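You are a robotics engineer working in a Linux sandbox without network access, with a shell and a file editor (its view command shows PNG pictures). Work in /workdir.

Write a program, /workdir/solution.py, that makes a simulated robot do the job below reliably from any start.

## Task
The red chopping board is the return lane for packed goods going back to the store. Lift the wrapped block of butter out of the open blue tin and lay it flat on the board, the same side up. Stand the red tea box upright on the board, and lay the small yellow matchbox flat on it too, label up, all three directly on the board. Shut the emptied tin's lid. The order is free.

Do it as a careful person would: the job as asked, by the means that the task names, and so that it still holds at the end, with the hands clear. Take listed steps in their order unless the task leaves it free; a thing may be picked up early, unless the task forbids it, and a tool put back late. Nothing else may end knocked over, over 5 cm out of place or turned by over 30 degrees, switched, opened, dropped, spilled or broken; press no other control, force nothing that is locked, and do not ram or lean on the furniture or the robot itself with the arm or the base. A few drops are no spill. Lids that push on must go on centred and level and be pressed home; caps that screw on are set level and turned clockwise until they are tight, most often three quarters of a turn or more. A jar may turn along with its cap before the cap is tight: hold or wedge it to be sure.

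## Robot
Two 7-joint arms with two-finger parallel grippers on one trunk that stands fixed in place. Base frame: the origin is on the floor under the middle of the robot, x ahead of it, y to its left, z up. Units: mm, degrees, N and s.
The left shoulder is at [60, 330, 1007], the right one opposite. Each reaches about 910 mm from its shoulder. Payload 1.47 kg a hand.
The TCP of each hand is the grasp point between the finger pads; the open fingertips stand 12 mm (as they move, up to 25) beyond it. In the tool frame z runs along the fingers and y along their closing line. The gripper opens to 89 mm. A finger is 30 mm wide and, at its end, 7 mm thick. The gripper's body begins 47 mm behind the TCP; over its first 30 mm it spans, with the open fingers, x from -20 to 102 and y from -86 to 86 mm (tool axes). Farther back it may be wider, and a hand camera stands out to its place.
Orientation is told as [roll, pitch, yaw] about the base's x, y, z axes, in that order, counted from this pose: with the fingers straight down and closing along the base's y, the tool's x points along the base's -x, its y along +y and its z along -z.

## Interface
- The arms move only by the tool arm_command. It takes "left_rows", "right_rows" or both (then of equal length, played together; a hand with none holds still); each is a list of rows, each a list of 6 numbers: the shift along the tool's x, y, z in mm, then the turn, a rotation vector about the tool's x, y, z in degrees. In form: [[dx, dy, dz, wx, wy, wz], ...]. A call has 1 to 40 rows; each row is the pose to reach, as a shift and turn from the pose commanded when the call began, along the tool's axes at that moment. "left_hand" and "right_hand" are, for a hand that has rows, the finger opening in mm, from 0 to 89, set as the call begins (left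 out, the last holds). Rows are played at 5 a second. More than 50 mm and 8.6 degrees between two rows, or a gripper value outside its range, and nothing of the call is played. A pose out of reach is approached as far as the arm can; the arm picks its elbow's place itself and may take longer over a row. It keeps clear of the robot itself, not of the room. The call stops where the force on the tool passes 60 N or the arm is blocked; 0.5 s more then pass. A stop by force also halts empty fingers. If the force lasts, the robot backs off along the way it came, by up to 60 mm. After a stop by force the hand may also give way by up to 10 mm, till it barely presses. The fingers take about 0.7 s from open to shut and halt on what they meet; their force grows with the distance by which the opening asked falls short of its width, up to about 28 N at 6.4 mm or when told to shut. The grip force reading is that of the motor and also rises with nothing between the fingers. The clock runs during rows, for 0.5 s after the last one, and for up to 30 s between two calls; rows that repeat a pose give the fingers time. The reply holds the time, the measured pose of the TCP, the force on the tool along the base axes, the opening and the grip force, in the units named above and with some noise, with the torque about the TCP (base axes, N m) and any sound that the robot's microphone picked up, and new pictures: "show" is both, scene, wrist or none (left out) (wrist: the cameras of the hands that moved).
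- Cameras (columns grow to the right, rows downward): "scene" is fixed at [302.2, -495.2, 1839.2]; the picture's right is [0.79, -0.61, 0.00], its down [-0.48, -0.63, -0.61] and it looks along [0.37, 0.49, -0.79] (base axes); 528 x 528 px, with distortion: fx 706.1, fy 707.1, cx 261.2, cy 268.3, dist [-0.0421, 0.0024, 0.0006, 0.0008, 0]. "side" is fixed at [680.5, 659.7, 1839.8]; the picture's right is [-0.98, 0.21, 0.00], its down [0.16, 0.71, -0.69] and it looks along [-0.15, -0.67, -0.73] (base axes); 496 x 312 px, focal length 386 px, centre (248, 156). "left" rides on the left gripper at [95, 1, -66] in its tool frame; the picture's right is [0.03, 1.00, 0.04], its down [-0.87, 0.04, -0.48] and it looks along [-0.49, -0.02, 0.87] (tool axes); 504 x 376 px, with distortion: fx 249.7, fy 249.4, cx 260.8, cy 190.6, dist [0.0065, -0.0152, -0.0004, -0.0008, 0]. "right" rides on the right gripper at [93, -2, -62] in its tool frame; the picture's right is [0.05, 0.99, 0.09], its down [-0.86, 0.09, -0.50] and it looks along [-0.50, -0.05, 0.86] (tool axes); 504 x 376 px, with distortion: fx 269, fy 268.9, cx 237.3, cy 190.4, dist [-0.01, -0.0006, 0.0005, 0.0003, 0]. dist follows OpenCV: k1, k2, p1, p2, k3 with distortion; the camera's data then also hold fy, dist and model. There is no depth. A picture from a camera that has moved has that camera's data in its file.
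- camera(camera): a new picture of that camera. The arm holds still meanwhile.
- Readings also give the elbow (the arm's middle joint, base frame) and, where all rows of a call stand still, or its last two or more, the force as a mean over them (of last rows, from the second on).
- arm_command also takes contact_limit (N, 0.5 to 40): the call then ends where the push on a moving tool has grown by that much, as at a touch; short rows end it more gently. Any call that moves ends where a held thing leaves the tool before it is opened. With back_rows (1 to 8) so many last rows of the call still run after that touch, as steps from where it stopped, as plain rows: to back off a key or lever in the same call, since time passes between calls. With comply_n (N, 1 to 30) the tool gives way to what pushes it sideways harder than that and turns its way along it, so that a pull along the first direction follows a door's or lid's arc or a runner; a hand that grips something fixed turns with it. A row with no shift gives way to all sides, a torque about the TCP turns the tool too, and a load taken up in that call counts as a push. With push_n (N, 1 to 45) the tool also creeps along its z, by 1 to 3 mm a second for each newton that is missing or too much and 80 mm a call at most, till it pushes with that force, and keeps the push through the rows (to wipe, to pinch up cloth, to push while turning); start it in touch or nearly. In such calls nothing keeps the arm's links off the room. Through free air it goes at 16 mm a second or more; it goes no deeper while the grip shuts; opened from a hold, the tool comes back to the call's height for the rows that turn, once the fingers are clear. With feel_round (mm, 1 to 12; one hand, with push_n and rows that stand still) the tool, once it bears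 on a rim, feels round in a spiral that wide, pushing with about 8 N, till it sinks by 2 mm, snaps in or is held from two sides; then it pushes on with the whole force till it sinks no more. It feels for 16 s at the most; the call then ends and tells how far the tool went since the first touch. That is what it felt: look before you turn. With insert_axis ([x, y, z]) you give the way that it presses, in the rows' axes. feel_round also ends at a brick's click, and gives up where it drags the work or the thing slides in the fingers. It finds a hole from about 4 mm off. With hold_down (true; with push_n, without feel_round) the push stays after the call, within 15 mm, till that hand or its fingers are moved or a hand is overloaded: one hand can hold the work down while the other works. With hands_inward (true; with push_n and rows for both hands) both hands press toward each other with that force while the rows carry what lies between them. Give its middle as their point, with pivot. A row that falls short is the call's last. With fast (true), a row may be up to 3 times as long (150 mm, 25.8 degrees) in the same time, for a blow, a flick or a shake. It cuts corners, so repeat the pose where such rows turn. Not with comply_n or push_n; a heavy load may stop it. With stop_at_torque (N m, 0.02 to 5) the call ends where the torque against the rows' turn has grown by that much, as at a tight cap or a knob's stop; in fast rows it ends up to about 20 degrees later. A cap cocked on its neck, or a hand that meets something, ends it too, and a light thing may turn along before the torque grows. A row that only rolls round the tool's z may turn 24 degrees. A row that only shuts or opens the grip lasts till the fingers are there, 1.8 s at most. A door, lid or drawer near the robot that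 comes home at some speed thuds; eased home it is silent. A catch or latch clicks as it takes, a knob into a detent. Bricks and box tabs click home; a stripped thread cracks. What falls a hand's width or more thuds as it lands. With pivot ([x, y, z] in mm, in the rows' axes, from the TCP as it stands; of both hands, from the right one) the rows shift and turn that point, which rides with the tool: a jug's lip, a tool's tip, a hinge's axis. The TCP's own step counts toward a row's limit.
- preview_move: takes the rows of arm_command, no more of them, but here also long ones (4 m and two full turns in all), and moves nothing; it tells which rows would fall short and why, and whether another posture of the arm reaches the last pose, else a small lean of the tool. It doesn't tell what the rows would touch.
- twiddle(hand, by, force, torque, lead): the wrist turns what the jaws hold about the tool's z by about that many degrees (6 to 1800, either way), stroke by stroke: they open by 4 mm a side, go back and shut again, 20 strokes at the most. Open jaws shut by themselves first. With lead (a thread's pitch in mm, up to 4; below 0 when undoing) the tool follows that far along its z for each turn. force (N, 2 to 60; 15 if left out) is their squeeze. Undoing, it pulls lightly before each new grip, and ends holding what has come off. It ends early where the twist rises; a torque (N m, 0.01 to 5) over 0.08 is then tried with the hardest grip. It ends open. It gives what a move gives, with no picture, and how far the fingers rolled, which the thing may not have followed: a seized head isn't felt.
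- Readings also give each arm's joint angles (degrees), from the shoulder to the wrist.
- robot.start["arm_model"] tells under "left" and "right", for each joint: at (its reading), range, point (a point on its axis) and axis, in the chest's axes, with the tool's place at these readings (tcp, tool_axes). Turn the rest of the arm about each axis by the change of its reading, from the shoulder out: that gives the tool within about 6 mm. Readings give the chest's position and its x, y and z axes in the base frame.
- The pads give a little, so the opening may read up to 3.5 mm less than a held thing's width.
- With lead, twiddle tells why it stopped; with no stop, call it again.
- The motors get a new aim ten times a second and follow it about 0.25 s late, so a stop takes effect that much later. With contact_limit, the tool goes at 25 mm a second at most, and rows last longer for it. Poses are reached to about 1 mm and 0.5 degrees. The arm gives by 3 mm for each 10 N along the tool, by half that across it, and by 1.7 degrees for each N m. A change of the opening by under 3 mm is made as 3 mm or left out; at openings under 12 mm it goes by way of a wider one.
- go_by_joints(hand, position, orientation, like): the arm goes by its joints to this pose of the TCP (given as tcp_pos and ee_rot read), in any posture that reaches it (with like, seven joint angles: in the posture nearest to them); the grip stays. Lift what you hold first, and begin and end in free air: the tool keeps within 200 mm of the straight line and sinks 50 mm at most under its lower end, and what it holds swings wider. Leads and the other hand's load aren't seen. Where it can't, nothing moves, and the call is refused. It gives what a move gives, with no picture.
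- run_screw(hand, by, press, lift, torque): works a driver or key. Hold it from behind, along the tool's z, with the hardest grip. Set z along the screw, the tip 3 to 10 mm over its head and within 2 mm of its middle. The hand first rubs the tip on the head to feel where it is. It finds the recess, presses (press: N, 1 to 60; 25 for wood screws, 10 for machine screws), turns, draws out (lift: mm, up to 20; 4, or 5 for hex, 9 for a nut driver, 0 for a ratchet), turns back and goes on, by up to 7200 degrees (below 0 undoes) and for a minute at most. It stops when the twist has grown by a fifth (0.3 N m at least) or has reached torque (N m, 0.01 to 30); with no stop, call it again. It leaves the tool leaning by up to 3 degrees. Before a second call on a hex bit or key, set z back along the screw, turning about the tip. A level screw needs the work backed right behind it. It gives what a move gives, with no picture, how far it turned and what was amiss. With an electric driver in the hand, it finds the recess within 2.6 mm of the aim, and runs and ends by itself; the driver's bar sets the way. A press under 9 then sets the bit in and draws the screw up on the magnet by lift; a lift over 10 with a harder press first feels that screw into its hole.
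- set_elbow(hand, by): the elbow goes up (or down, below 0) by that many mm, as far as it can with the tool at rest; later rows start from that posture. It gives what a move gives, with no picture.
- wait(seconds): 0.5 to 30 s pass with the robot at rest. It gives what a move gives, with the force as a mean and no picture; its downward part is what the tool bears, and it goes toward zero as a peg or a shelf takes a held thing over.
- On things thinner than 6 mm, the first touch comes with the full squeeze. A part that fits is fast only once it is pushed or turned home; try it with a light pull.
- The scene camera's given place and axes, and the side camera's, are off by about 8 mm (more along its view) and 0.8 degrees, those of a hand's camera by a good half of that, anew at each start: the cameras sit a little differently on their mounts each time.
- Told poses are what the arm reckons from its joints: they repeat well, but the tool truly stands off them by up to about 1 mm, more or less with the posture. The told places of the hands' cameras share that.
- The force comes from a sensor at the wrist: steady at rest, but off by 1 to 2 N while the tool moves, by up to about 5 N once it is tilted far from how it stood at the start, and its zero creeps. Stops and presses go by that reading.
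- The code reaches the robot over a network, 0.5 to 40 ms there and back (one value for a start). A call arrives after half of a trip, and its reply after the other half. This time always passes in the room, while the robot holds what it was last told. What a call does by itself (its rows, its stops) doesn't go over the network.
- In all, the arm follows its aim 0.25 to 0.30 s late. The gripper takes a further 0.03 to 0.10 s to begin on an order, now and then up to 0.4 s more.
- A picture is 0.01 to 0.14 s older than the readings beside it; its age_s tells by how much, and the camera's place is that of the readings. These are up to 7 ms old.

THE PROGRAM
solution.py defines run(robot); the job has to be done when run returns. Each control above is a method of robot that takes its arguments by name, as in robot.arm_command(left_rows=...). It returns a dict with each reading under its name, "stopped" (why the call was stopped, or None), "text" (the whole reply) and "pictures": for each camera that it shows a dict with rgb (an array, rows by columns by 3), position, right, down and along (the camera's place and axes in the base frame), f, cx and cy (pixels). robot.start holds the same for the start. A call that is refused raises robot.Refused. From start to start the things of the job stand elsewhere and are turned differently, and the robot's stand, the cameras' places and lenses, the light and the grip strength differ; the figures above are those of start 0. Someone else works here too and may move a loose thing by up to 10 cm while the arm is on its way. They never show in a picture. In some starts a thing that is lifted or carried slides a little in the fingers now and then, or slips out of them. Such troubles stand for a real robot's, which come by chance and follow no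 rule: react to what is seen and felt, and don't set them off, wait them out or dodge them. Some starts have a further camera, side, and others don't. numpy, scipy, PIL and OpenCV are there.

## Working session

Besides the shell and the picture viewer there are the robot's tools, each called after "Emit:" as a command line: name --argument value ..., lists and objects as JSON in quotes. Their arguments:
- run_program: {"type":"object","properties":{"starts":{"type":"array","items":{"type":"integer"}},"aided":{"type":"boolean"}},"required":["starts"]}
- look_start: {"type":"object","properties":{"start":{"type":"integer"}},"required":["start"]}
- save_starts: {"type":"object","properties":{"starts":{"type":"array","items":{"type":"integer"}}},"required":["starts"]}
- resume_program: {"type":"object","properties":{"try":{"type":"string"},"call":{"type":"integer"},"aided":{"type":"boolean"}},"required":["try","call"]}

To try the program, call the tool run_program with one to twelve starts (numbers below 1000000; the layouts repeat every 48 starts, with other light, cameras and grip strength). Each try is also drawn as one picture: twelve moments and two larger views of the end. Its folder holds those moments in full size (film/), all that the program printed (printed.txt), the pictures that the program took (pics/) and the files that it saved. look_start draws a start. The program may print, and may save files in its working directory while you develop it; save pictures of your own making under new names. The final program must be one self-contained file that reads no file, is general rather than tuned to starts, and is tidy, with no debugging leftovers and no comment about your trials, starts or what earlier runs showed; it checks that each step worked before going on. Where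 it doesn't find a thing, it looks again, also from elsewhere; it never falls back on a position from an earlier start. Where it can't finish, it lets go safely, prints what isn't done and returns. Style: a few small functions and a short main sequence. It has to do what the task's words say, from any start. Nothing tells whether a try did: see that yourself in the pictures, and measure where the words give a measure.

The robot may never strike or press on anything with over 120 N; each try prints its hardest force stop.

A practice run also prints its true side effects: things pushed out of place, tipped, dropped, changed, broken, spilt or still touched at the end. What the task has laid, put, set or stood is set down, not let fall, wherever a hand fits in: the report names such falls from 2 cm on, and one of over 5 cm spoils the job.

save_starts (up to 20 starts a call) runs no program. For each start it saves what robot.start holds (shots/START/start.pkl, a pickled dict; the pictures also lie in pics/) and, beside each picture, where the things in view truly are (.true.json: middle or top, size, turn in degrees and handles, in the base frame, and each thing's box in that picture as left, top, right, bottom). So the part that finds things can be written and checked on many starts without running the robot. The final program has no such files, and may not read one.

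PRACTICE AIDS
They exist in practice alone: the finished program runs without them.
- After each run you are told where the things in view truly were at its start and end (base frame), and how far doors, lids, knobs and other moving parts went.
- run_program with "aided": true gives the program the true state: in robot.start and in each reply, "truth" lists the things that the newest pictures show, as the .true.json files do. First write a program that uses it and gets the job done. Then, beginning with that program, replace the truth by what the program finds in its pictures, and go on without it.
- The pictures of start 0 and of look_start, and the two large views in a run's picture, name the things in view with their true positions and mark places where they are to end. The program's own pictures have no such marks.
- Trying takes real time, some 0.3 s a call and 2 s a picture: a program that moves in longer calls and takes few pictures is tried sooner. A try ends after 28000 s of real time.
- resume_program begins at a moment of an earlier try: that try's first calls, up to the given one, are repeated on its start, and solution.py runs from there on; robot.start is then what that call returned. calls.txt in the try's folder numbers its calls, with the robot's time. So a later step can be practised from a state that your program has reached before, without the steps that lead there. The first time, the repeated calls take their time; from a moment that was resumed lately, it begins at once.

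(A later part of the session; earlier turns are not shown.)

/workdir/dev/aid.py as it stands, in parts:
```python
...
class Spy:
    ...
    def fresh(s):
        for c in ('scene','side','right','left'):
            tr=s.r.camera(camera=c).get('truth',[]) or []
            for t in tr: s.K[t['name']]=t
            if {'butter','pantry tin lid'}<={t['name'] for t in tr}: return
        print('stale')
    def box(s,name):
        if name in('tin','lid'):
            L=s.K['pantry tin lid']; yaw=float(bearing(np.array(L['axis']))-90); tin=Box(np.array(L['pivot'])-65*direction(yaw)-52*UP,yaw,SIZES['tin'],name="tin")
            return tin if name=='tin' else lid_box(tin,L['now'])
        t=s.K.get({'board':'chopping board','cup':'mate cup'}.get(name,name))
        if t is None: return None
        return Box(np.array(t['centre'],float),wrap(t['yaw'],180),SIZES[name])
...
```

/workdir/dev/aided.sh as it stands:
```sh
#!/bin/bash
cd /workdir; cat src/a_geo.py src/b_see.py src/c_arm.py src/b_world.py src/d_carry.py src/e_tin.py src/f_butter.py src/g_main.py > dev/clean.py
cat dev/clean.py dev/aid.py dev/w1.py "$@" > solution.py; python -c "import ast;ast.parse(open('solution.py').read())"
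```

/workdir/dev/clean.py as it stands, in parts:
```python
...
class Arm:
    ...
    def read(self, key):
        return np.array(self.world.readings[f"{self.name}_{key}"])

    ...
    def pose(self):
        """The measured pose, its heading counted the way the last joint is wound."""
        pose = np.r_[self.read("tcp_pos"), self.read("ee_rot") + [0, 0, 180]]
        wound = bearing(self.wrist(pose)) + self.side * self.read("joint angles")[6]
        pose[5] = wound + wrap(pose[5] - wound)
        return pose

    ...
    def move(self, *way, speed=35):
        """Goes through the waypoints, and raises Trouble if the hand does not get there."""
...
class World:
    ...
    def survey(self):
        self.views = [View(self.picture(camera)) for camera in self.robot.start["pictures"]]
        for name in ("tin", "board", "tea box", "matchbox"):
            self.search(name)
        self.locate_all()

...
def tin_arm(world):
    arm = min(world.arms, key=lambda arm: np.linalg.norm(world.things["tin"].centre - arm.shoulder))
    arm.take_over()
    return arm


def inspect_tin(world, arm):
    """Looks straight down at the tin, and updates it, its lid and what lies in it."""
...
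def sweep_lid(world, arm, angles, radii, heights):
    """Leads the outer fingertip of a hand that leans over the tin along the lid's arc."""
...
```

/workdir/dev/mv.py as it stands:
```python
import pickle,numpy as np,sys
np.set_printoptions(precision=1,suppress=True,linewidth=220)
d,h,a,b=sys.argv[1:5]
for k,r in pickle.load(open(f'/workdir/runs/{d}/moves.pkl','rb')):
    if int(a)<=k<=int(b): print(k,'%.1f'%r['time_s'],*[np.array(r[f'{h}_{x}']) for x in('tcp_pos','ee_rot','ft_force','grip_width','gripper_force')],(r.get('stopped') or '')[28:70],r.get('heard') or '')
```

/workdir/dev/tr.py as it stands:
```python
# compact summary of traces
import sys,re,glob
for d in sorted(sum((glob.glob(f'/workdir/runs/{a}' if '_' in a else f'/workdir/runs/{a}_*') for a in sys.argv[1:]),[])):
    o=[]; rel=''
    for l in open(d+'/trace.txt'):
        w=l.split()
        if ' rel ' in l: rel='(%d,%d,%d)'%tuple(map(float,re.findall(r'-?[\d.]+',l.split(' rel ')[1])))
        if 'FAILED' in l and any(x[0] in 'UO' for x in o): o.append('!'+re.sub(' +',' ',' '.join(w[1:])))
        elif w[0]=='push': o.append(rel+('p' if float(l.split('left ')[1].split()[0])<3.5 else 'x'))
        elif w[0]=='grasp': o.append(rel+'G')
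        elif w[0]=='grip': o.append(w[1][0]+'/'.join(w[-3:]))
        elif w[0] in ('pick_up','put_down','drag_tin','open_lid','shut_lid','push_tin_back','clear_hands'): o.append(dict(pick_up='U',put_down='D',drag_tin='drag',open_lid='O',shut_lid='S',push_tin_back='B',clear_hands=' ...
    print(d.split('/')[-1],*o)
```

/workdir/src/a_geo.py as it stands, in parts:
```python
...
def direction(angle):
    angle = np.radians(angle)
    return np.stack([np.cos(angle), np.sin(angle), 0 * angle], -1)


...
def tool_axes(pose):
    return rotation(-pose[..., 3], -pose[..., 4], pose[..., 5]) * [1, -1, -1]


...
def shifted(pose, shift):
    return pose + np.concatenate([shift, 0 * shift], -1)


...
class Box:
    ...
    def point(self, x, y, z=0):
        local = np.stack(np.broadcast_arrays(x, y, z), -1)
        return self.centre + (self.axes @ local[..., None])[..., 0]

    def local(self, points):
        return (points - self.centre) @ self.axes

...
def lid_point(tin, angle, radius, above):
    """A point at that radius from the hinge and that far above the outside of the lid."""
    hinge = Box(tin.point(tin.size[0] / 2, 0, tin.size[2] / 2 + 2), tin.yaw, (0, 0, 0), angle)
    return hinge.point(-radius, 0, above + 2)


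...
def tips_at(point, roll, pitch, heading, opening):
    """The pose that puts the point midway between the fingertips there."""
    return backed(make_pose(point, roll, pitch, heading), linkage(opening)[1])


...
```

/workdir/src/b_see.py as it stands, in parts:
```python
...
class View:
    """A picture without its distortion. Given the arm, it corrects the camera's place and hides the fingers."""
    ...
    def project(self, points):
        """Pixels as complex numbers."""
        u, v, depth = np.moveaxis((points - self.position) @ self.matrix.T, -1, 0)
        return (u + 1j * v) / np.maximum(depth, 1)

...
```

Emit:
run_program --starts '[48,49,51,52,54,55,57,58,60,61,62,63]' --aided true

```text
start 48: the program crashed; ended at 1279 s after 608 calls; force stops 0; side effects: biscuit tin was pushed out of place; picture: runs/052_start48/film.png
truly, at the start (base frame, mm): butter middle [696.0, -201.0, 924.0], turned 56.0 degrees; chopping board middle [757.0, 155.0, 908.0], turned 172.0 degrees; tea box middle [519.0, -134.0, 962.0], turned 106.0 degrees; matchbox middle [497.0, 220.0, 910.0], turned -96.0 degrees; pantry tin lid middle [763.0, -198.0, 1069.0], turned to 88.6 degrees (shut 0.0, open 105.0); matchbox tray middle [497.0, 220.0, 907.0], slid to 0.0 (shut 0.0, open 38.0)
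truly, at the end (base frame, mm): 
truly, parts that move: pantry tin lid turns from 0 (shut) to 105 (open) degrees: 88.6 at the start, -0 to 102.4 on the way, -0 at the end; matchbox tray slides from 0 (shut) to 38 (open) mm: 0 at the start, 0 to 0 on the way, 0 at the end
bring_to_board: stopped in row 7 (left hand): the held thing left the tool; the commanded pose is now the measured one
shut_lid: the tin is not to be seen
push_tin_back: the tin did not go back to its place
push_tin_back: the tin did not go back to its place
push_tin_back: the tin did not go back to its place
push_tin_back: the tin did not go back to its place
push_tin_back: the tin did not go back to its place
push_tin_back: the tin did not go back to its place
push_tin_back: the tin did not go back to its place
t=1279 calls 608
too long

start 49: the program ran to its end; ended at 613 s after 282 calls; force stops 0; side effects: none; picture: runs/052_start49/film.png
truly, at the start (base frame, mm): butter middle [641.0, 362.0, 920.0], turned -125.0 degrees; chopping board middle [440.0, 660.0, 904.0], turned -143.0 degrees; tea box middle [483.0, 286.0, 958.0], turned -167.0 degrees; matchbox middle [234.0, 808.0, 906.0], turned -82.0 degrees; pantry tin lid middle [678.0, 441.0, 1063.0], turned to 103.7 degrees (shut 0.0, open 105.0)
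truly, at the end (base frame, mm): 
truly, parts that move: pantry tin lid turns from 0 (shut) to 105 (open) degrees: 103.7 at the start, -0 to 105 on the way, -0 at the end; matchbox tray slides from 0 (shut) to 38 (open) mm: 0 at the start, 0 to 0 on the way, 0 at the end; gas cooker oven knob turns from 0 (shut) to 210 (open) degrees: 0 at the start, 0 to 0 on the way, 0 at the end
bring_to_board: no clear way for the left hand
bring_to_board: no clear way for the left hand
Done.
t=613 calls 282

start 51: the program crashed; ended at 1244 s after 616 calls; force stops 0; side effects: biscuit tin tipped; biscuit tin was pushed out of place; biscuit tin was dropped, not set down; picture: runs/052_start51/film.png
truly, at the start (base frame, mm): butter middle [682.0, -317.0, 917.0], turned -117.0 degrees; chopping board middle [768.0, -11.0, 901.0], turned -178.0 degrees; tea box middle [539.0, -27.0, 955.0], turned 95.0 degrees; matchbox middle [587.0, 218.0, 903.0], turned 4.0 degrees; pantry tin lid middle [743.0, -305.0, 1062.0], turned to 79.6 degrees (shut 0.0, open 105.0); mate cup middle [529.0, 329.0, 943.0], turned -138.0 degrees
truly, at the end (base frame, mm): butter middle [728.0, -113.0, 925.0], turned -28.0 degrees; chopping board middle [769.0, -11.0, 901.0], turned -178.0 degrees; tea box middle [615.0, 26.0, 964.0], turned 124.0 degrees; matchbox middle [785.0, -37.0, 915.0], turned -133.0 degrees; pantry tin lid middle [345.0, -360.0, 72.0], turned to 2.6 degrees (shut 0.0, open 105.0); mate cup middle [529.0, 329.0, 943.0], turned -138.0 degrees; kettle lid middle [625.0, 585.0, 1045.0], turned -127.0 degrees; stove kettle middle [607.0, 604.0, 1015.0], turned -47.0 degrees; gas cooker oven knob middle [440.0, 499.0, 830.0], turned to 0.0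 degrees (shut 0.0, open 210.0)
truly, parts that move: pantry tin lid turns from 0 (shut) to 105 (open) degrees: 79.6 at the start, 2.6 to 102.4 on the way, 2.6 at the end; matchbox tray slides from 0 (shut) to 38 (open) mm: 0 at the start, 0 to 0 on the way, 0 at the end; gas cooker oven knob turns from 0 (shut) to 210 (open) degrees: 0 at the start, 0 to 0 on the way, 0 at the end; gas cooker small ring knob turns from 0 (shut) to 160 (open) degrees: 0 at the start, 0 to 0 on the way, 0 at the end
bring_to_board: stopped in row 10 (left hand): the held thing left the tool; the commanded pose is now the measured one
bring_to_board: the fingers did not close on the tea box
bring_to_board: the fingers did not close on the tea box
bring_to_board: the fingers did not close on the tea box
bring_to_board: the fingers did not close on the tea box
bring_to_board: the fingers did not close on the tea box
shut_lid: the tin is not to be seen
shut_lid: the tin is not to be seen
shut_lid: the tin is not to be seen
shut_lid: the tin is not to be seen
shut_lid: the tin is not to be seen
shut_lid: the tin is not to be seen
push_tin_back: the tin is not to be seen
push_tin_back: the tin is not to be seen
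push_tin_back: the tin is not to be seen
push_tin_back: the tin is not to be seen
t=1244 calls 616
too long

start 52: the program crashed; ended at 1185 s after 617 calls; force stops 0; side effects: none; picture: runs/052_start52/film.png
truly, at the start (base frame, mm): butter middle [760.0, -139.0, 927.0], turned 44.0 degrees; chopping board middle [777.0, 186.0, 911.0], turned -175.0 degrees; tea box middle [595.0, -167.0, 965.0], turned 76.0 degrees; matchbox middle [519.0, 172.0, 913.0], turned 54.0 degrees; pantry tin lid middle [821.0, -131.0, 1072.0], turned to 88.6 degrees (shut 0.0, open 105.0); matchbox tray middle [519.0, 172.0, 910.0], slid to 0.0 (shut 0.0, open 38.0)
truly, at the end (base frame, mm): butter middle [534.0, 54.0, 923.0], turned -171.0 degrees; chopping board middle [777.0, 185.0, 911.0], turned -175.0 degrees; tea box middle [743.0, 307.0, 977.0], turned -175.0 degrees; matchbox middle [739.0, 172.0, 925.0], turned -10.0 degrees; pantry tin lid middle [753.0, -131.0, 1009.0], turned to -0.0 degrees (shut 0.0, open 105.0); matchbox tray middle [739.0, 172.0, 922.0], slid to -0.0 (shut 0.0, open 38.0); pantry tin middle [754.0, -131.0, 955.0], turned -89.0 degrees; biscuit pack middle [623.0, 136.0, 614.0], turned -96.0 degrees; mate cup middle [537.0, 468.0, 952.0], turned 129.0 degrees; snack tub middle [666.0, 89.0, 595.0], turned -86.0 degrees
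truly, parts that move: pantry tin lid turns from 0 (shut) to 105 (open) degrees: 88.6 at the start, -0 to 101.8 on the way, -0 at the end; matchbox tray slides from 0 (shut) to 38 (open) mm: 0 at the start, 0 to 0 on the way, -0 at the end
bring_to_board: stopped in row 21 (left hand): the held thing left the tool; the commanded pose is now the measured one
bring_to_board: stopped in row 4 (right hand): the held thing left the tool; the commanded pose is now the measured one
bring_to_board: stopped in row 4 (left hand): the held thing left the tool; the commanded pose is now the measured one
bring_to_board: stopped in row 4 (left hand): the held thing left the tool; the commanded pose is now the measured one
bring_to_board: stopped in row 4 (left hand): the held thing left the tool; the commanded pose is now the measured one
bring_to_board: stopped in row 4 (left hand): the held thing left the tool; the commanded pose is now the measured one
bring_to_board: stopped in row 4 (left hand): the held thing left the tool; the commanded pose is now the measured one
bring_to_board: stopped in row 4 (left hand): the held thing left the tool; the commanded pose is now the measured one
bring_to_board: stopped in row 4 (left hand): the held thing left the tool; the commanded pose is now the measured one
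bring_to_board: stopped in row 4 (left hand): the held thing left the tool; the commanded pose is now the measured one
t=1185 calls 617
too long

start 54: the program ran to its end; ended at 542 s after 240 calls; force stops 0; side effects: none; picture: runs/052_start54/film.png
truly, at the start (base frame, mm): butter middle [615.0, 327.0, 924.0], turned -21.0 degrees; chopping board middle [489.0, 595.0, 908.0], turned -145.0 degrees; tea box middle [391.0, 328.0, 962.0], turned 81.0 degrees; matchbox middle [284.0, 473.0, 910.0], turned -115.0 degrees; pantry tin lid middle [676.0, 398.0, 1068.0], turned to 99.1 degrees (shut 0.0, open 105.0)
truly, at the end (base frame, mm): 
truly, parts that move: pantry tin lid turns from 0 (shut) to 105 (open) degrees: 99.1 at the start, -0 to 101.8 on the way, -0 at the end; matchbox tray slides from 0 (shut) to 38 (open) mm: 0 at the start, 0 to 0 on the way, 0 at the end
Done.
t=542 calls 240

start 55: the program ran to its end; ended at 1148 s after 466 calls; force stops 0; side effects: biscuit tin was pushed out of place; butter was dragged, not carried; picture: runs/052_start55/film.png
truly, at the start (base frame, mm): butter middle [367.0, -594.0, 919.0], turned 156.0 degrees; chopping board middle [628.0, -473.0, 903.0], turned 134.0 degrees; tea box middle [353.0, -400.0, 957.0], turned 12.0 degrees; matchbox middle [421.0, -299.0, 905.0], turned -26.0 degrees; pantry tin lid middle [415.0, -664.0, 1063.0], turned to 101.3 degrees (shut 0.0, open 105.0); matchbox tray middle [421.0, -299.0, 903.0], slid to 0.0 (shut 0.0, open 38.0)
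truly, at the end (base frame, mm): 
truly, parts that move: pantry tin lid turns from 0 (shut) to 105 (open) degrees: 101.3 at the start, 101.3 to 101.4 on the way, 101.4 at the end; matchbox tray slides from 0 (shut) to 38 (open) mm: 0 at the start, 0 to 0 on the way, 0 at the end
bring_to_board: the right hand has no room or reach
bring_to_board: the right hand has no room or reach
bring_to_board: the right hand has no room or reach
bring_to_board: the right hand has no room or reach
bring_to_board: the right hand has no room or reach
bring_to_board: the right hand has no room or reach
push_tin_back: the right hand has no room or reach
push_tin_back: the right hand has no room or reach
push_tin_back: the right hand has no room or reach
push_tin_back: the right hand has no room or reach
push_tin_back: the right hand has no room or reach
push_tin_back: the right hand has no room or reach
bring_to_board: the right hand has no room or reach
bring_to_board: the right hand has no room or reach
bring_to_board: the right hand has no room or reach
bring_to_board: the right hand has no room or reach
bring_to_board: the right hand has no room or reach
bring_to_board: the right hand has no room or reach
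push_tin_back: the right hand has no room or reach
push_tin_back: the right hand has no room or reach
push_tin_back: the right hand has no room or reach
push_tin_back: the right hand has no room or reach
push_tin_back: the right hand has no room or reach
push_tin_back: the right hand has no room or reach
Not done: the butter is not on the board; the lid is not shut; the tin is not back in its place
t=1148 calls 466

start 57: the program crashed; ended at 1060 s after 615 calls; force stops 0; side effects: butter broken; biscuit tin was pushed out of place; picture: runs/052_start57/film.png
truly, at the start (base frame, mm): butter middle [709.0, -240.0, 921.0], turned -30.0 degrees; chopping board middle [805.0, 90.0, 905.0], turned 179.0 degrees; tea box middle [510.0, -53.0, 959.0], turned -129.0 degrees; matchbox middle [522.0, 120.0, 907.0], turned -37.0 degrees; pantry tin lid middle [766.0, -248.0, 1066.0], turned to 77.0 degrees (shut 0.0, open 105.0); matchbox tray middle [522.0, 120.0, 905.0], slid to 0.0 (shut 0.0, open 38.0)
truly, at the end (base frame, mm): butter middle [615.0, -22.0, 917.0], turned 178.0 degrees; chopping board middle [805.0, 90.0, 905.0], turned 179.0 degrees; tea box middle [779.0, 211.0, 971.0], turned -1.0 degrees; matchbox middle [762.0, 76.0, 919.0], turned -16.0 degrees; pantry tin lid middle [726.0, -240.0, 1065.0], turned to 102.4 degrees (shut 0.0, open 105.0); pantry tin middle [647.0, -222.0, 949.0], turned -103.0 degrees
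truly, parts that move: pantry tin lid turns from 0 (shut) to 105 (open) degrees: 77 at the start, 76.9 to 102.4 on the way, 102.4 at the end; matchbox tray slides from 0 (shut) to 38 (open) mm: 0 at the start, 0 to 0 on the way, 0 at the end
bring_to_board: the fingers did not close on the butter
bring_to_board: the fingers did not close on the butter
bring_to_board: the fingers did not close on the butter
bring_to_board: the fingers did not close on the butter
bring_to_board: the fingers did not close on the butter
bring_to_board: the fingers did not close on the butter
t=1060 calls 615
too long

start 58: the program ran to its end; ended at 451 s after 200 calls; force stops 0; side effects: none; picture: runs/052_start58/film.png
truly, at the start (base frame, mm): butter middle [698.0, -265.0, 928.0], turned 166.0 degrees; chopping board middle [774.0, 3.0, 912.0], turned 170.0 degrees; tea box middle [544.0, 78.0, 966.0], turned -165.0 degrees; matchbox middle [553.0, 208.0, 914.0], turned 144.0 degrees; pantry tin lid middle [776.0, -289.0, 1072.0], turned to 100.2 degrees (shut 0.0, open 105.0); matchbox tray middle [553.0, 208.0, 911.0], slid to 0.0 (shut 0.0, open 38.0)
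truly, at the end (base frame, mm): 
truly, parts that move: pantry tin lid turns from 0 (shut) to 105 (open) degrees: 100.2 at the start, -0 to 101.6 on the way, -0 at the end; matchbox tray slides from 0 (shut) to 38 (open) mm: 0 at the start, 0 to 0 on the way, 0 at the end; gas cooker oven knob turns from 0 (shut) to 210 (open) degrees: 0 at the start, 0 to 0 on the way, 0 at the end
Done.
t=451 calls 200

start 60: the program ran to its end; ended at 538 s after 267 calls; force stops 0; side effects: none; picture: runs/052_start60/film.png
truly, at the start (base frame, mm): butter middle [710.0, -97.0, 928.0], turned 4.0 degrees; chopping board middle [741.0, 224.0, 912.0], turned 175.0 degrees; tea box middle [541.0, -25.0, 966.0], turned -67.0 degrees; matchbox middle [447.0, 294.0, 914.0], turned 89.0 degrees; pantry tin lid middle [767.0, -105.0, 1073.0], turned to 80.8 degrees (shut 0.0, open 105.0); matchbox tray middle [447.0, 294.0, 912.0], slid to 0.0 (shut 0.0, open 38.0)
truly, at the end (base frame, mm): butter middle [688.0, 121.0, 936.0], turned -4.0 degrees; chopping board middle [741.0, 224.0, 912.0], turned 175.0 degrees; tea box middle [721.0, 343.0, 978.0], turned -5.0 degrees; matchbox middle [693.0, 209.0, 926.0], turned -5.0 degrees; pantry tin lid middle [709.0, -115.0, 1011.0], turned to -0.0 degrees (shut 0.0, open 105.0); mate cup middle [476.0, 575.0, 954.0], turned 161.0 degrees; coffee cup middle [785.0, 393.0, 1401.0], turned -145.0 degrees; matchbox tray middle [693.0, 209.0, 924.0], slid to 0.0 (shut 0.0, open 38.0)
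truly, parts that move: pantry tin lid turns from 0 (shut) to 105 (open) degrees: 80.8 at the start, -0 to 102.2 on the way, -0 at the end; matchbox tray slides from 0 (shut) to 38 (open) mm: 0 at the start, 0 to 0 on the way, 0 at the end; gas cooker oven knob turns from 0 (shut) to 210 (open) degrees: 0 at the start, 0 to 0 on the way, 0 at the end
Done.
t=538 calls 267

start 61: the program ran to its end; ended at 356 s after 165 calls; force stops 0; side effects: none; picture: runs/052_start61/film.png
truly, at the start (base frame, mm): butter middle [674.0, -276.0, 929.0], turned 151.0 degrees; chopping board middle [748.0, 35.0, 913.0], turned 168.0 degrees; tea box middle [513.0, -159.0, 967.0], turned -16.0 degrees; matchbox middle [531.0, 235.0, 915.0], turned -149.0 degrees; pantry tin lid middle [734.0, -252.0, 1074.0], turned to 81.3 degrees (shut 0.0, open 105.0); matchbox tray middle [531.0, 235.0, 912.0], slid to 0.0 (shut 0.0, open 38.0)
truly, at the end (base frame, mm): 
truly, parts that move: pantry tin lid turns from 0 (shut) to 105 (open) degrees: 81.3 at the start, -0 to 101.8 on the way, -0 at the end; matchbox tray slides from 0 (shut) to 38 (open) mm: 0 at the start, 0 to 0 on the way, 0 at the end; gas cooker oven knob turns from 0 (shut) to 210 (open) degrees: -0 at the start, -0 to -0 on the way, -0 at the end
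Done.
t=356 calls 165

start 62: the program ran to its end; ended at 383 s after 174 calls; force stops 0; side effects: none; picture: runs/052_start62/film.png
truly, at the start (base frame, mm): butter middle [485.0, -540.0, 927.0], turned -107.0 degrees; chopping board middle [718.0, -356.0, 911.0], turned 130.0 degrees; tea box middle [551.0, -208.0, 965.0], turned -119.0 degrees; matchbox middle [610.0, -108.0, 913.0], turned 66.0 degrees; pantry tin lid middle [523.0, -593.0, 1073.0], turned to 93.0 degrees (shut 0.0, open 105.0)
truly, at the end (base frame, mm): 
truly, parts that move: pantry tin lid turns from 0 (shut) to 105 (open) degrees: 93 at the start, -0 to 105 on the way, -0 at the end; matchbox tray slides from 0 (shut) to 38 (open) mm: 0 at the start, 0 to 0 on the way, 0 at the end; gas cooker oven knob turns from 0 (shut) to 210 (open) degrees: -0 at the start, -0 to -0 on the way, -0 at the end
Done.
t=383 calls 174

start 63: the program ran to its end; ended at 594 s after 282 calls; force stops 0; side effects: none; picture: runs/052_start63/film.png
truly, at the start (base frame, mm): butter middle [667.0, -212.0, 919.0], turned 175.0 degrees; chopping board middle [735.0, 119.0, 903.0], turned 174.0 degrees; tea box middle [480.0, -19.0, 957.0], turned -180.0 degrees; matchbox middle [543.0, 235.0, 905.0], turned -54.0 degrees; pantry tin lid middle [732.0, -194.0, 1065.0], turned to 91.8 degrees (shut 0.0, open 105.0); matchbox tray middle [543.0, 235.0, 903.0], slid to 0.0 (shut 0.0, open 38.0); pantry tin middle [662.0, -190.0, 947.0], turned -93.0 degrees
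truly, at the end (base frame, mm): 
truly, parts that move: pantry tin lid turns from 0 (shut) to 105 (open) degrees: 91.8 at the start, -0 to 105 on the way, -0 at the end; matchbox tray slides from 0 (shut) to 38 (open) mm: 0 at the start, 0 to 0 on the way, 0 at the end
Done.
t=594 calls 282
```

```bash
cd /workdir; python dev/tr.py 052 | sed 's/052_start//; s/FAILED //g; s/CLEAR/C/g' | cut -c1-520
```

```text
48 t67/69.2/5.4 U C38 t67/69.2/5.8 U D m35/38.0/18.5 U D drag O (0,-9,62)x (0,-9,62)x (-1,-9,62)x (-1,-9,62)x (-1,-9,62)x (-1,-9,62)p (5,-13,55)p (6,-11,54)p (-6,5,47)G b51/52.4/5.2 D b50/51.6/6.8 U D !tin 0.39 C286 S C339 C379 C418 C459 C498 C538 C554 C570 C594
49 t66/68.3/6.6 U D m35/38.1/18.8 U C69 C83 m52/54.9/18.3 U D drag O (-2,-15,1)p (-1,1,-6)p (-4,-24,-25)p (-1,-13,-34)G b50/52.4/6.6 D b51/52.9/5.2 U D S B C268 C282
51 t67/69.5/9.2 U C41 !butter 0.44 t67/74.4/24.0 C71 !butter 0.52 t72/74.8/9.1 C97 !butter 0.50 t67/73.9/23.7 C128 !butter 0.50 t67/73.9/24.2 C157 !butter 0.54 t67/73.7/23.1 C186 !butter 0.52 m35/38.1/17.8 U D m35/38.1/18.0 U D drag O (-6,-3,56)p (2,-9,47)G b50/51.7/5.3 D b50/51.3/5.3 U D !tin 0.30 C371 !tin 0.31 !tin 0.30 !tin 0.30 !tin 0.31 !tin 0.31 !tin 0.31 !tin 0.30 C395 !tin 0.30 !tin 0.30 !tin 0.30 !tin 0.30 !tin 0.30 !tin 0.30 !tin 0.30 C420 !tin 0.33 !tin 0.33 !tin 0.33 !tin 0.34 !tin 0.33 !tin 0.30 C443 
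52 t67/68.6/5.6 U C42 t67/68.6/5.4 U D m34/37.8/21.4 U D drag O (4,-6,43)G b51/51.9/4.6 C153 O (-1,-1,43)G b52/49.9/16.5 D b50/51.5/5.4 C237 b50/51.1/5.2 C286 b50/51.5/4.5 C335 b50/51.5/4.7 C384 b50/51.5/4.7 C433 S B C470 C484 b50/51.1/4.9 C520 b50/51.5/4.2 C569 b50/51.5/4.8
54 t67/69.6/7.0 U D m35/37.9/18.0 U D drag O (-15,3,-72)p (-13,5,-70)p (-6,13,-64)p (7,15,-52)p (8,8,-51)p (-5,-6,-41)G b51/53.2/5.0 D b51/53.2/6.4 U D S B C224 C240
55 t66/68.5/6.9 U D m35/38.1/17.8 U D drag C81 C95 C110 C125 C139 C152 C167 C183 C196 C212 C227 C240 C256 C269 C269 C284 C299 C315 C330 C345 C360 C376 C389 C404 C420 C435 C450 C466
57 t67/68.8/5.7 U D m35/38.0/18.8 U D drag O (-5,-3,-17)p (0,10,-28)G b50/50.8/4.3 D b48/48.0/1.4 C204 b48/48.0/0.8 C282 b48/48.0/1.3 C363 b48/48.0/1.1 C443 b48/48.0/0.9 C521 b48/48.0/1.5 C602
58 t67/69.7/6.1 U D m35/38.1/18.7 U D drag O (-3,14,-5)p (-4,5,-10)p (-5,-11,-20)p (0,1,-32)G b52/54.3/6.7 D b52/54.0/6.1 U D S B C185 C200
60 t67/69.2/5.6 U D m35/38.0/18.8 U D drag O (1,17,-4)p (3,6,4)p (7,-10,14)p (2,4,25)G b49/50.8/5.4 D b49/50.8/5.4 U D S B C252 C267
61 t67/69.6/6.8 U D m35/38.0/18.8 U D drag O (-5,-14,-36)G b52/54.4/6.4 D b52/54.4/6.3 U D S B C149 C165
62 t67/70.0/7.9 U D m35/38.0/18.7 U D drag O (5,14,-65)p (-9,7,-58)p (3,17,-46)G b51/52.8/7.0 D S B C160 C174
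63 t67/69.2/5.6 U D m35/38.0/18.1 U D drag O (5,-20,-2)p (9,-13,-4)p (7,3,-12)p (1,-17,-22)p (5,-2,-34)G b49/50.7/4.2 D b49/50.4/4.2 U D S B C267 C282
```

```bash
cd /workdir; for s in 48 51; do grep -n "see tin\|shut_lid\|heard\|put_down\|clear" runs/052_start$s/trace.txt | sed -n '/put_down.*butter/,$p' | sed 's/  */ /g' | head -20; done
```

```text
89:put_down right butter t=528 call 229
95:put_down left butter t=596 call 270
96: see tin #43 s1.18 moved 1 err [-0.2 -0.1 -0.2] 0.3 lid 104/102
97: see tin FAILED 0.39
98:clear_hands t=637 call 286
99: see tin #49 s0.70 moved 123 err [ 2.5 -3.4 -0.2] 0.1 lid 1/32
103: see tin #52 s0.97 moved 0 err [ 2.5 -3.5 -0.2] 0.1 lid 2/32
109: see tin #53 s0.65 moved 2 err [ 3.7 -3.1 -0.2] 0.4 lid 32/32
110: heard click
111: see tin #54 s1.01 moved 5 err [-0.6 0.5 -0.2] 0.4 lid 0/-0
112:shut_lid t=704 call 315
113: see tin #55 s1.03 moved 1 err [-0.7 0.1 -0.2] 0.5 lid 0/-0
114: see tin #56 s0.67 moved 118 err [-0.2 -0.1 -0.2] 0.0 lid 0/-0
115: see tin #57 s1.02 moved 0 err [-0.3 -0.2 -0.2] 0.2 lid 0/-0
116: see tin #58 s0.70 moved 119 err [-0.2 0.2 -0.2] 0.1 lid 0/-0
117: see tin #59 s1.03 moved 1 err [-0.3 0.6 -0.2] 0.3 lid 0/-0
118:clear_hands t=749 call 339
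119: see tin #64 s0.70 moved 120 err [ 3.5 -0.5 -0.2] -0.1 lid 0/-0
123: see tin #67 s0.98 moved 0 err [ 3.5 -0.5 -0.2] -0.2 lid 0/-0
129: see tin #68 s1.00 moved 4 err [-0.2 0.2 -0.2] 0.1 lid 0/-0
131:put_down right butter t=677 call 318
137:put_down right butter t=733 call 356
138: see tin #86 s1.17 moved 0 err [-0.4 0.6 0.3] -0.1 lid 104/102
139: heard thud, thud
140: see tin FAILED 0.30
141:clear_hands t=771 call 371
142: see tin FAILED 0.31
143: see tin FAILED 0.30
144: see tin FAILED 0.30
145: see tin FAILED 0.31
146: see tin FAILED 0.31
147: see tin FAILED 0.31
148: see tin FAILED 0.30
149:clear_hands t=819 call 395
150: see tin FAILED 0.30
151: see tin FAILED 0.30
152: see tin FAILED 0.30
153: see tin FAILED 0.30
154: see tin FAILED 0.30
155: see tin FAILED 0.30
```

View /workdir/runs/052_start48/film.png

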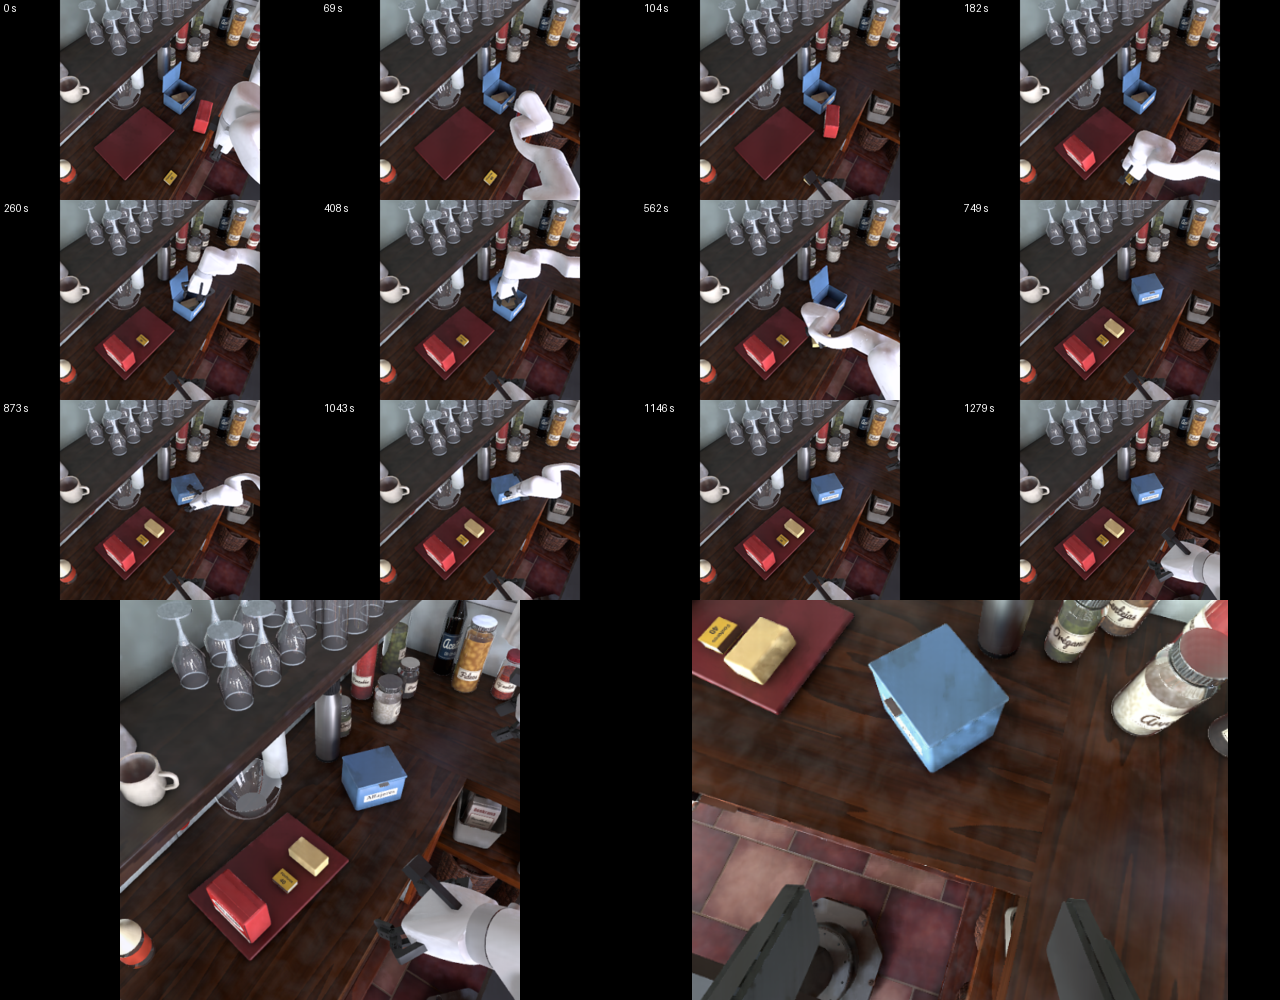

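```bash
cd /workdir; python dev/mv.py 052_start48 right 272 284 | cut -c1-130;  python dev/mv.py 052_start48 right 316 324 | cut -c1-130; python dev/mv.py 052_start51 right 357 368 | cut -c1-150
```

```text
272 604.1 [ 570.6 -176.8 1091.6] [ -0.1  34.1 174.5] [ 1.7 -0.9  0.3] 88.8 0.0  
274 610.0 [ 682.  -156.  1151.8] [ 33.9   0.7 -97.6] [ 1.8 -1.  -0.1] 88.8 0.1  
275 610.7 [ 689.6 -153.9 1151.2] [ 35.    0.  -95.6] [ 1.8 -0.9  0.2] 88.8 0.2  
276 612.6 [ 689.6 -153.9 1151.3] [ 35.    0.  -95.6] [ 1.5 -0.9 -0.2] 60.0 0.0  
277 615.2 [ 718.9 -157.5 1110.3] [ 35.1   0.  -95.6] [ 1.5 -1.   0.3] 60.0 0.2  
278 620.5 [ 573.9 -144.4 1079.4] [ 35.1   0.  -95.6] [ 1.8 -1.4  0.2] 60.0 0.1  
279 623.0 [ 548.9 -140.2 1019.7] [ 35.2   0.1 -95. ] [ 2.1 -1.   5.7] 59.6 0.0  
280 624.3 [ 549.  -140.1 1019.1] [ 35.1   0.  -95. ] [ 1.4 -1.3  2.7] 60.0 0.0 ): the force on the tool changed by as muc 
281 625.6 [ 548.5 -140.2 1079.2] [ 35.1   0.1 -95. ] [ 1.4 -1.4 -0.1] 60.0 0.0  
282 631.0 [ 570.9 -178.8 1090.5] [ -0.1  33.9 174.1] [ 1.6 -1.   0.2] 60.0 0.1  
283 631.7 [ 571.8 -178.  1092. ] [ -0.1  33.9 174.6] [ 1.7 -1.3  0.1] 60.0 0.2  
284 633.9 [ 571.8 -178.  1092. ] [ -0.1  33.9 174.6] [ 1.7 -1.3  0.1] 88.8 0.0  
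316 705.0 [ 545.2 -178.3 1091.5] [  0.1  33.9 133.3] [ 1.8 -1.1 -0.3] 88.8 0.0  
318 707.6 [ 513.6 -145.9 1042.1] [ -0.3  35.1 133.6] [ 1.7 -1.2 -0.1] 88.8 0.0  
319 712.0 [ 514.1 -146.6  951.4] [  0.3  35.  134. ] [ 1.7 -1.   0.5] 88.8 0.1  
320 716.5 [ 612.2 -183.2  951.5] [  0.1  35.  173.5] [ 1.9 -1.   0.4] 88.8 0.1  
321 717.5 [ 577.  -179.1 1000.4] [  0.1  35.  174. ] [ 2.2 -1.6 -0.4] 88.8 0.1  
322 719.0 [ 642.7 -185.8 1092.1] [ -0.5  34.1 173.8] [ 1.7 -1.1  0.2] 88.8 0.1  
324 721.3 [ 645.9 -226.  1092. ] [  0.   33.9 142.3] [ 1.6 -1.   0.2] 88.8 0.1  
357 736.9 [ 558.  -326.2 1084.7] [  -0.1   34.  -173.4] [-0.3 -0.3  0. ] 88.9 0.0  
359 742.7 [ 658.7 -273.8 1146.5] [ 34.9   0.1 -83.6] [-0.4 -0.3 -0.3] 88.9 0.0  
360 743.5 [ 668.1 -276.8 1145.5] [ 35.    0.2 -83.1] [-0.3 -0.3 -0.5] 88.9 0.1  
361 745.2 [ 668.2 -276.8 1144.4] [ 35.    0.2 -83.1] [-0.3 -0.3 -0.5] 60.1 0.0  
362 747.8 [ 697.1 -274.2 1103.3] [ 35.    0.2 -83.2] [-0.7 -0.7 -0.1] 60.1 0.0  
363 753.7 [ 553.1 -290.9 1082.7] [ 35.    0.1 -83.3] [-0.9 -0.5 11.2] 57.6 4.2  
364 756.8 [ 526.3 -294.3 1000.8] [ 34.9  -0.3 -83.1] [-0.3 -0.4 -0.3] 60.1 0.0  thud, thud
365 759.0 [ 526.6 -295.5  965. ] [ 34.8  -0.3 -83.1] [-0.3  0.1 -0.4] 60.1 0.1  
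366 760.5 [ 526.9 -294.9 1026.1] [ 34.9  -0.3 -83. ] [-0.5 -0.4 -0.3] 60.1 0.2  
367 766.0 [ 557.3 -333.8 1086.1] [   0.9   33.  -171. ] [-0.2 -0.2 -0.5] 60.1 0.0  
368 766.8 [ 558.  -325.5 1084.7] [   0.3   34.3 -173.2] [-0.3 -0.2 -0.7] 60.1 0.1  
```

```bash
cd /workdir; cat > dev/x6.py <<'E'
def setup(robot):
    w=World(robot); robot.fresh()
    for n in ('board','tin','lid','butter','tea box','matchbox','cup'):
        if robot.box(n) is not None: w.things[n]=robot.box(n)
    w.counter=w.things['tin'].centre[2]-50; w.things['counter'].centre[2]=w.counter-500
    return w
def _run(robot):
    w=setup(robot); arm=w.arms[1]; arm.opening=60; tin=w.things['tin']; ims=[]
    def shot():
        p=robot.camera(camera='scene')['pictures']['scene']; c=View(p).project(tin.point(0,0,80)); u,v=int(c.real),int(c.imag)
        a=cv2.resize(cv2.getRectSubPix(np.array(p['rgb'])[...,::-1].copy(),(190,190),(u,v)),(380,380),interpolation=cv2.INTER_CUBIC)
        b=cv2.resize(np.array(robot.camera(camera='right')['pictures']['right']['rgb'])[...,::-1],(380,284)); ims.append(np.vstack([a,b]))
    def rep(a):
        robot.fresh(); t=robot.box('tin'); print('%.0f'%a,'lid %.0f'%robot.box('lid').pitch,tin.local(t.centre),'%.0f'%(t.yaw-tin.yaw),arm.read('ft_force'))
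    shot(); rep(104); print(robot.K['pantry tin lid'],robot.K.get('pantry tin'))
    for i,a in enumerate(range(96,55,-8)):
        tip=lid_point(tin,a,110+.08*a,10+.2*a); p=tips_at(tip+35*direction(tin.yaw+90),35,0,arm.pose[5],60); p=shifted(p,-30*tool_axes(p)[:,1])
        arm.move(p,speed=6); rep(a)
        if i%2: shot()
    cv2.imwrite('m.png',np.hstack(ims))
E
dev/aided.sh dev/x6.py
```

```text
(no output)
```

Emit:
resume_program --try "052_start51" --call 362 --aided true

```text
start 51: the program crashed; ended at 748 s after 4 calls; force stops 0; side effects: biscuit tin was pushed out of place; picture: runs/053_start51/film.png
truly, at the start (base frame, mm): butter middle [682.0, -317.0, 917.0], turned -117.0 degrees; chopping board middle [768.0, -11.0, 901.0], turned -178.0 degrees; tea box middle [539.0, -27.0, 955.0], turned 95.0 degrees; matchbox middle [587.0, 218.0, 903.0], turned 4.0 degrees; pantry tin lid middle [743.0, -305.0, 1062.0], turned to 79.6 degrees (shut 0.0, open 105.0); mate cup middle [529.0, 329.0, 943.0], turned -138.0 degrees
truly, at the end (base frame, mm): 
truly, parts that move: pantry tin lid turns from 0 (shut) to 105 (open) degrees: 79.6 at the start, 79.6 to 102.4 on the way, 102.4 at the end; matchbox tray slides from 0 (shut) to 38 (open) mm: 0 at the start, 0 to 0 on the way, 0 at the end; gas cooker oven knob turns from 0 (shut) to 210 (open) degrees: 0 at the start, 0 to 0 on the way, 0 at the end
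stale
t=748 calls 0
Traceback (most recent call last):
  File "solution.py", line 1263, in run
    try: _run(spy)
         ~~~~^^^^^
  File "solution.py", line 1272, in _run
    w=setup(robot); arm=w.arms[1]; arm.opening=60; tin=w.things['tin']; ims=[]
  File "solution.py", line 1268, in setup
    if robot.box(n) is not None: w.things[n]=robot.box(n)
       ~~~~~~~~~^^^
  File "solution.py", line 1216, in box
    L=s.K['pantry tin lid']; yaw=float(bearing(np.array(L['axis']))-90); tin=Box(np.array(L['pivot'])-65*direction(yaw)-52*UP,yaw,SIZES['tin'],name="tin")
      ~~~^^^^^^^^^^^^^^^^^^
KeyError: 'pantry tin lid'
```

```bash
cd /workdir; cat > dev/xs.py <<'E'
def setup(robot,counter):
    w=World(robot); w.counter=counter; w.butter_lifted=True; robot.box=lambda n:None; w.survey(); return w
ims=[]
def shot(w,hand,cam='scene',z=80,size=190):
    robot=w.robot; p=robot.camera(camera=cam)['pictures'][cam]; c=View(p).project(w.things['tin'].point(0,0,z)); u,v=int(c.real),int(c.imag)
    a=cv2.resize(cv2.getRectSubPix(np.array(p['rgb'])[...,::-1].copy(),(size,size),(u,v)),(380,380),interpolation=cv2.INTER_CUBIC)
    b=cv2.resize(np.array(robot.camera(camera=hand)['pictures'][hand]['rgb'])[...,::-1],(380,284)); ims.append(np.vstack([a,b])); cv2.imwrite('m.png',np.hstack(ims))
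E
cat > dev/x6.py <<'E'
def _run(robot):
    w=setup(robot,895); arm=tin_arm(w); tin=inspect_tin(w,arm); shot(w,'right')
    sweep_lid(w,arm,(104,103),(118,118),(31,31)); shot(w,'right')
    for i,a in enumerate(range(96,55,-8)):
        tip=lid_point(tin,a,110+.08*a,10+.2*a); p=tips_at(tip+35*direction(tin.yaw+90),35,0,arm.pose[5],60); p=shifted(p,-30*tool_axes(p)[:,1])
        arm.move(p,speed=6); print(a,arm.read('ft_force'))
        if i%2: shot(w,'right')
E
dev/aided.sh dev/xs.py dev/x6.py
```

```text
(no output)
```

Emit:
resume_program --try "052_start51" --call 356 --aided true

```text
start 51: the program ran to its end; ended at 793 s after 35 calls; force stops 0; side effects: biscuit tin was pushed out of place; picture: runs/054_start51/film.png
truly, at the start (base frame, mm): butter middle [682.0, -317.0, 917.0], turned -117.0 degrees; chopping board middle [768.0, -11.0, 901.0], turned -178.0 degrees; tea box middle [539.0, -27.0, 955.0], turned 95.0 degrees; matchbox middle [587.0, 218.0, 903.0], turned 4.0 degrees; pantry tin lid middle [743.0, -305.0, 1062.0], turned to 79.6 degrees (shut 0.0, open 105.0); mate cup middle [529.0, 329.0, 943.0], turned -138.0 degrees
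truly, at the end (base frame, mm): butter middle [728.0, -113.0, 925.0], turned -28.0 degrees; chopping board middle [769.0, -11.0, 901.0], turned -178.0 degrees; tea box middle [615.0, 26.0, 964.0], turned 124.0 degrees; matchbox middle [785.0, -37.0, 915.0], turned -133.0 degrees; pantry tin lid middle [605.0, -325.0, 1060.0], turned to 105.0 degrees (shut 0.0, open 105.0); pantry tin middle [523.0, -346.0, 945.0], turned -75.0 degrees; mate cup middle [529.0, 329.0, 943.0], turned -138.0 degrees; straw tin lid middle [954.0, -326.0, 1102.0], turned 131.0 degrees; kettle lid middle [625.0, 585.0, 1045.0], turned -127.0 degrees; matchbox tray middle [785.0, -37.0, 913.0], slid to 0.0 (shut 0.0, open 38.0); straw tin middle [954.0, -326.0, 995.0], turned 131.0 degrees; lid middle [943.0, -448.0, 1177.0], turned 144.0 degrees; thermos flask middle [943.0, -448.0, 1033.0], turned 144.0 degrees; stove kettle middle [607.0, 604.0, 1015.0], turned -47.0 degrees; highball middle [812.0, -381.0, 1428.0], turned -100.0 degrees; glass bowl middle [958.0, -159.0, 946.0], turned -111.0 degrees
truly, parts that move: pantry tin lid turns from 0 (shut) to 105 (open) degrees: 79.6 at the start, 79.6 to 105 on the way, 105 at the end; matchbox tray slides from 0 (shut) to 38 (open) mm: 0 at the start, 0 to 0 on the way, 0 at the end; gas cooker oven knob turns from 0 (shut) to 210 (open) degrees: 0 at the start, 0 to 0 on the way, 0 at the end
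96 [ 0.1 -0.1 -0.4]
88 [-0.1 -0.5 -0.2]
80 [-0.2  0.   0.1]
72 [ 0.  -0.5  1.6]
64 [ 0.1 -0.2  0.3]
56 [ 0.3 -0.3  1.6]
t=793 calls 35
```

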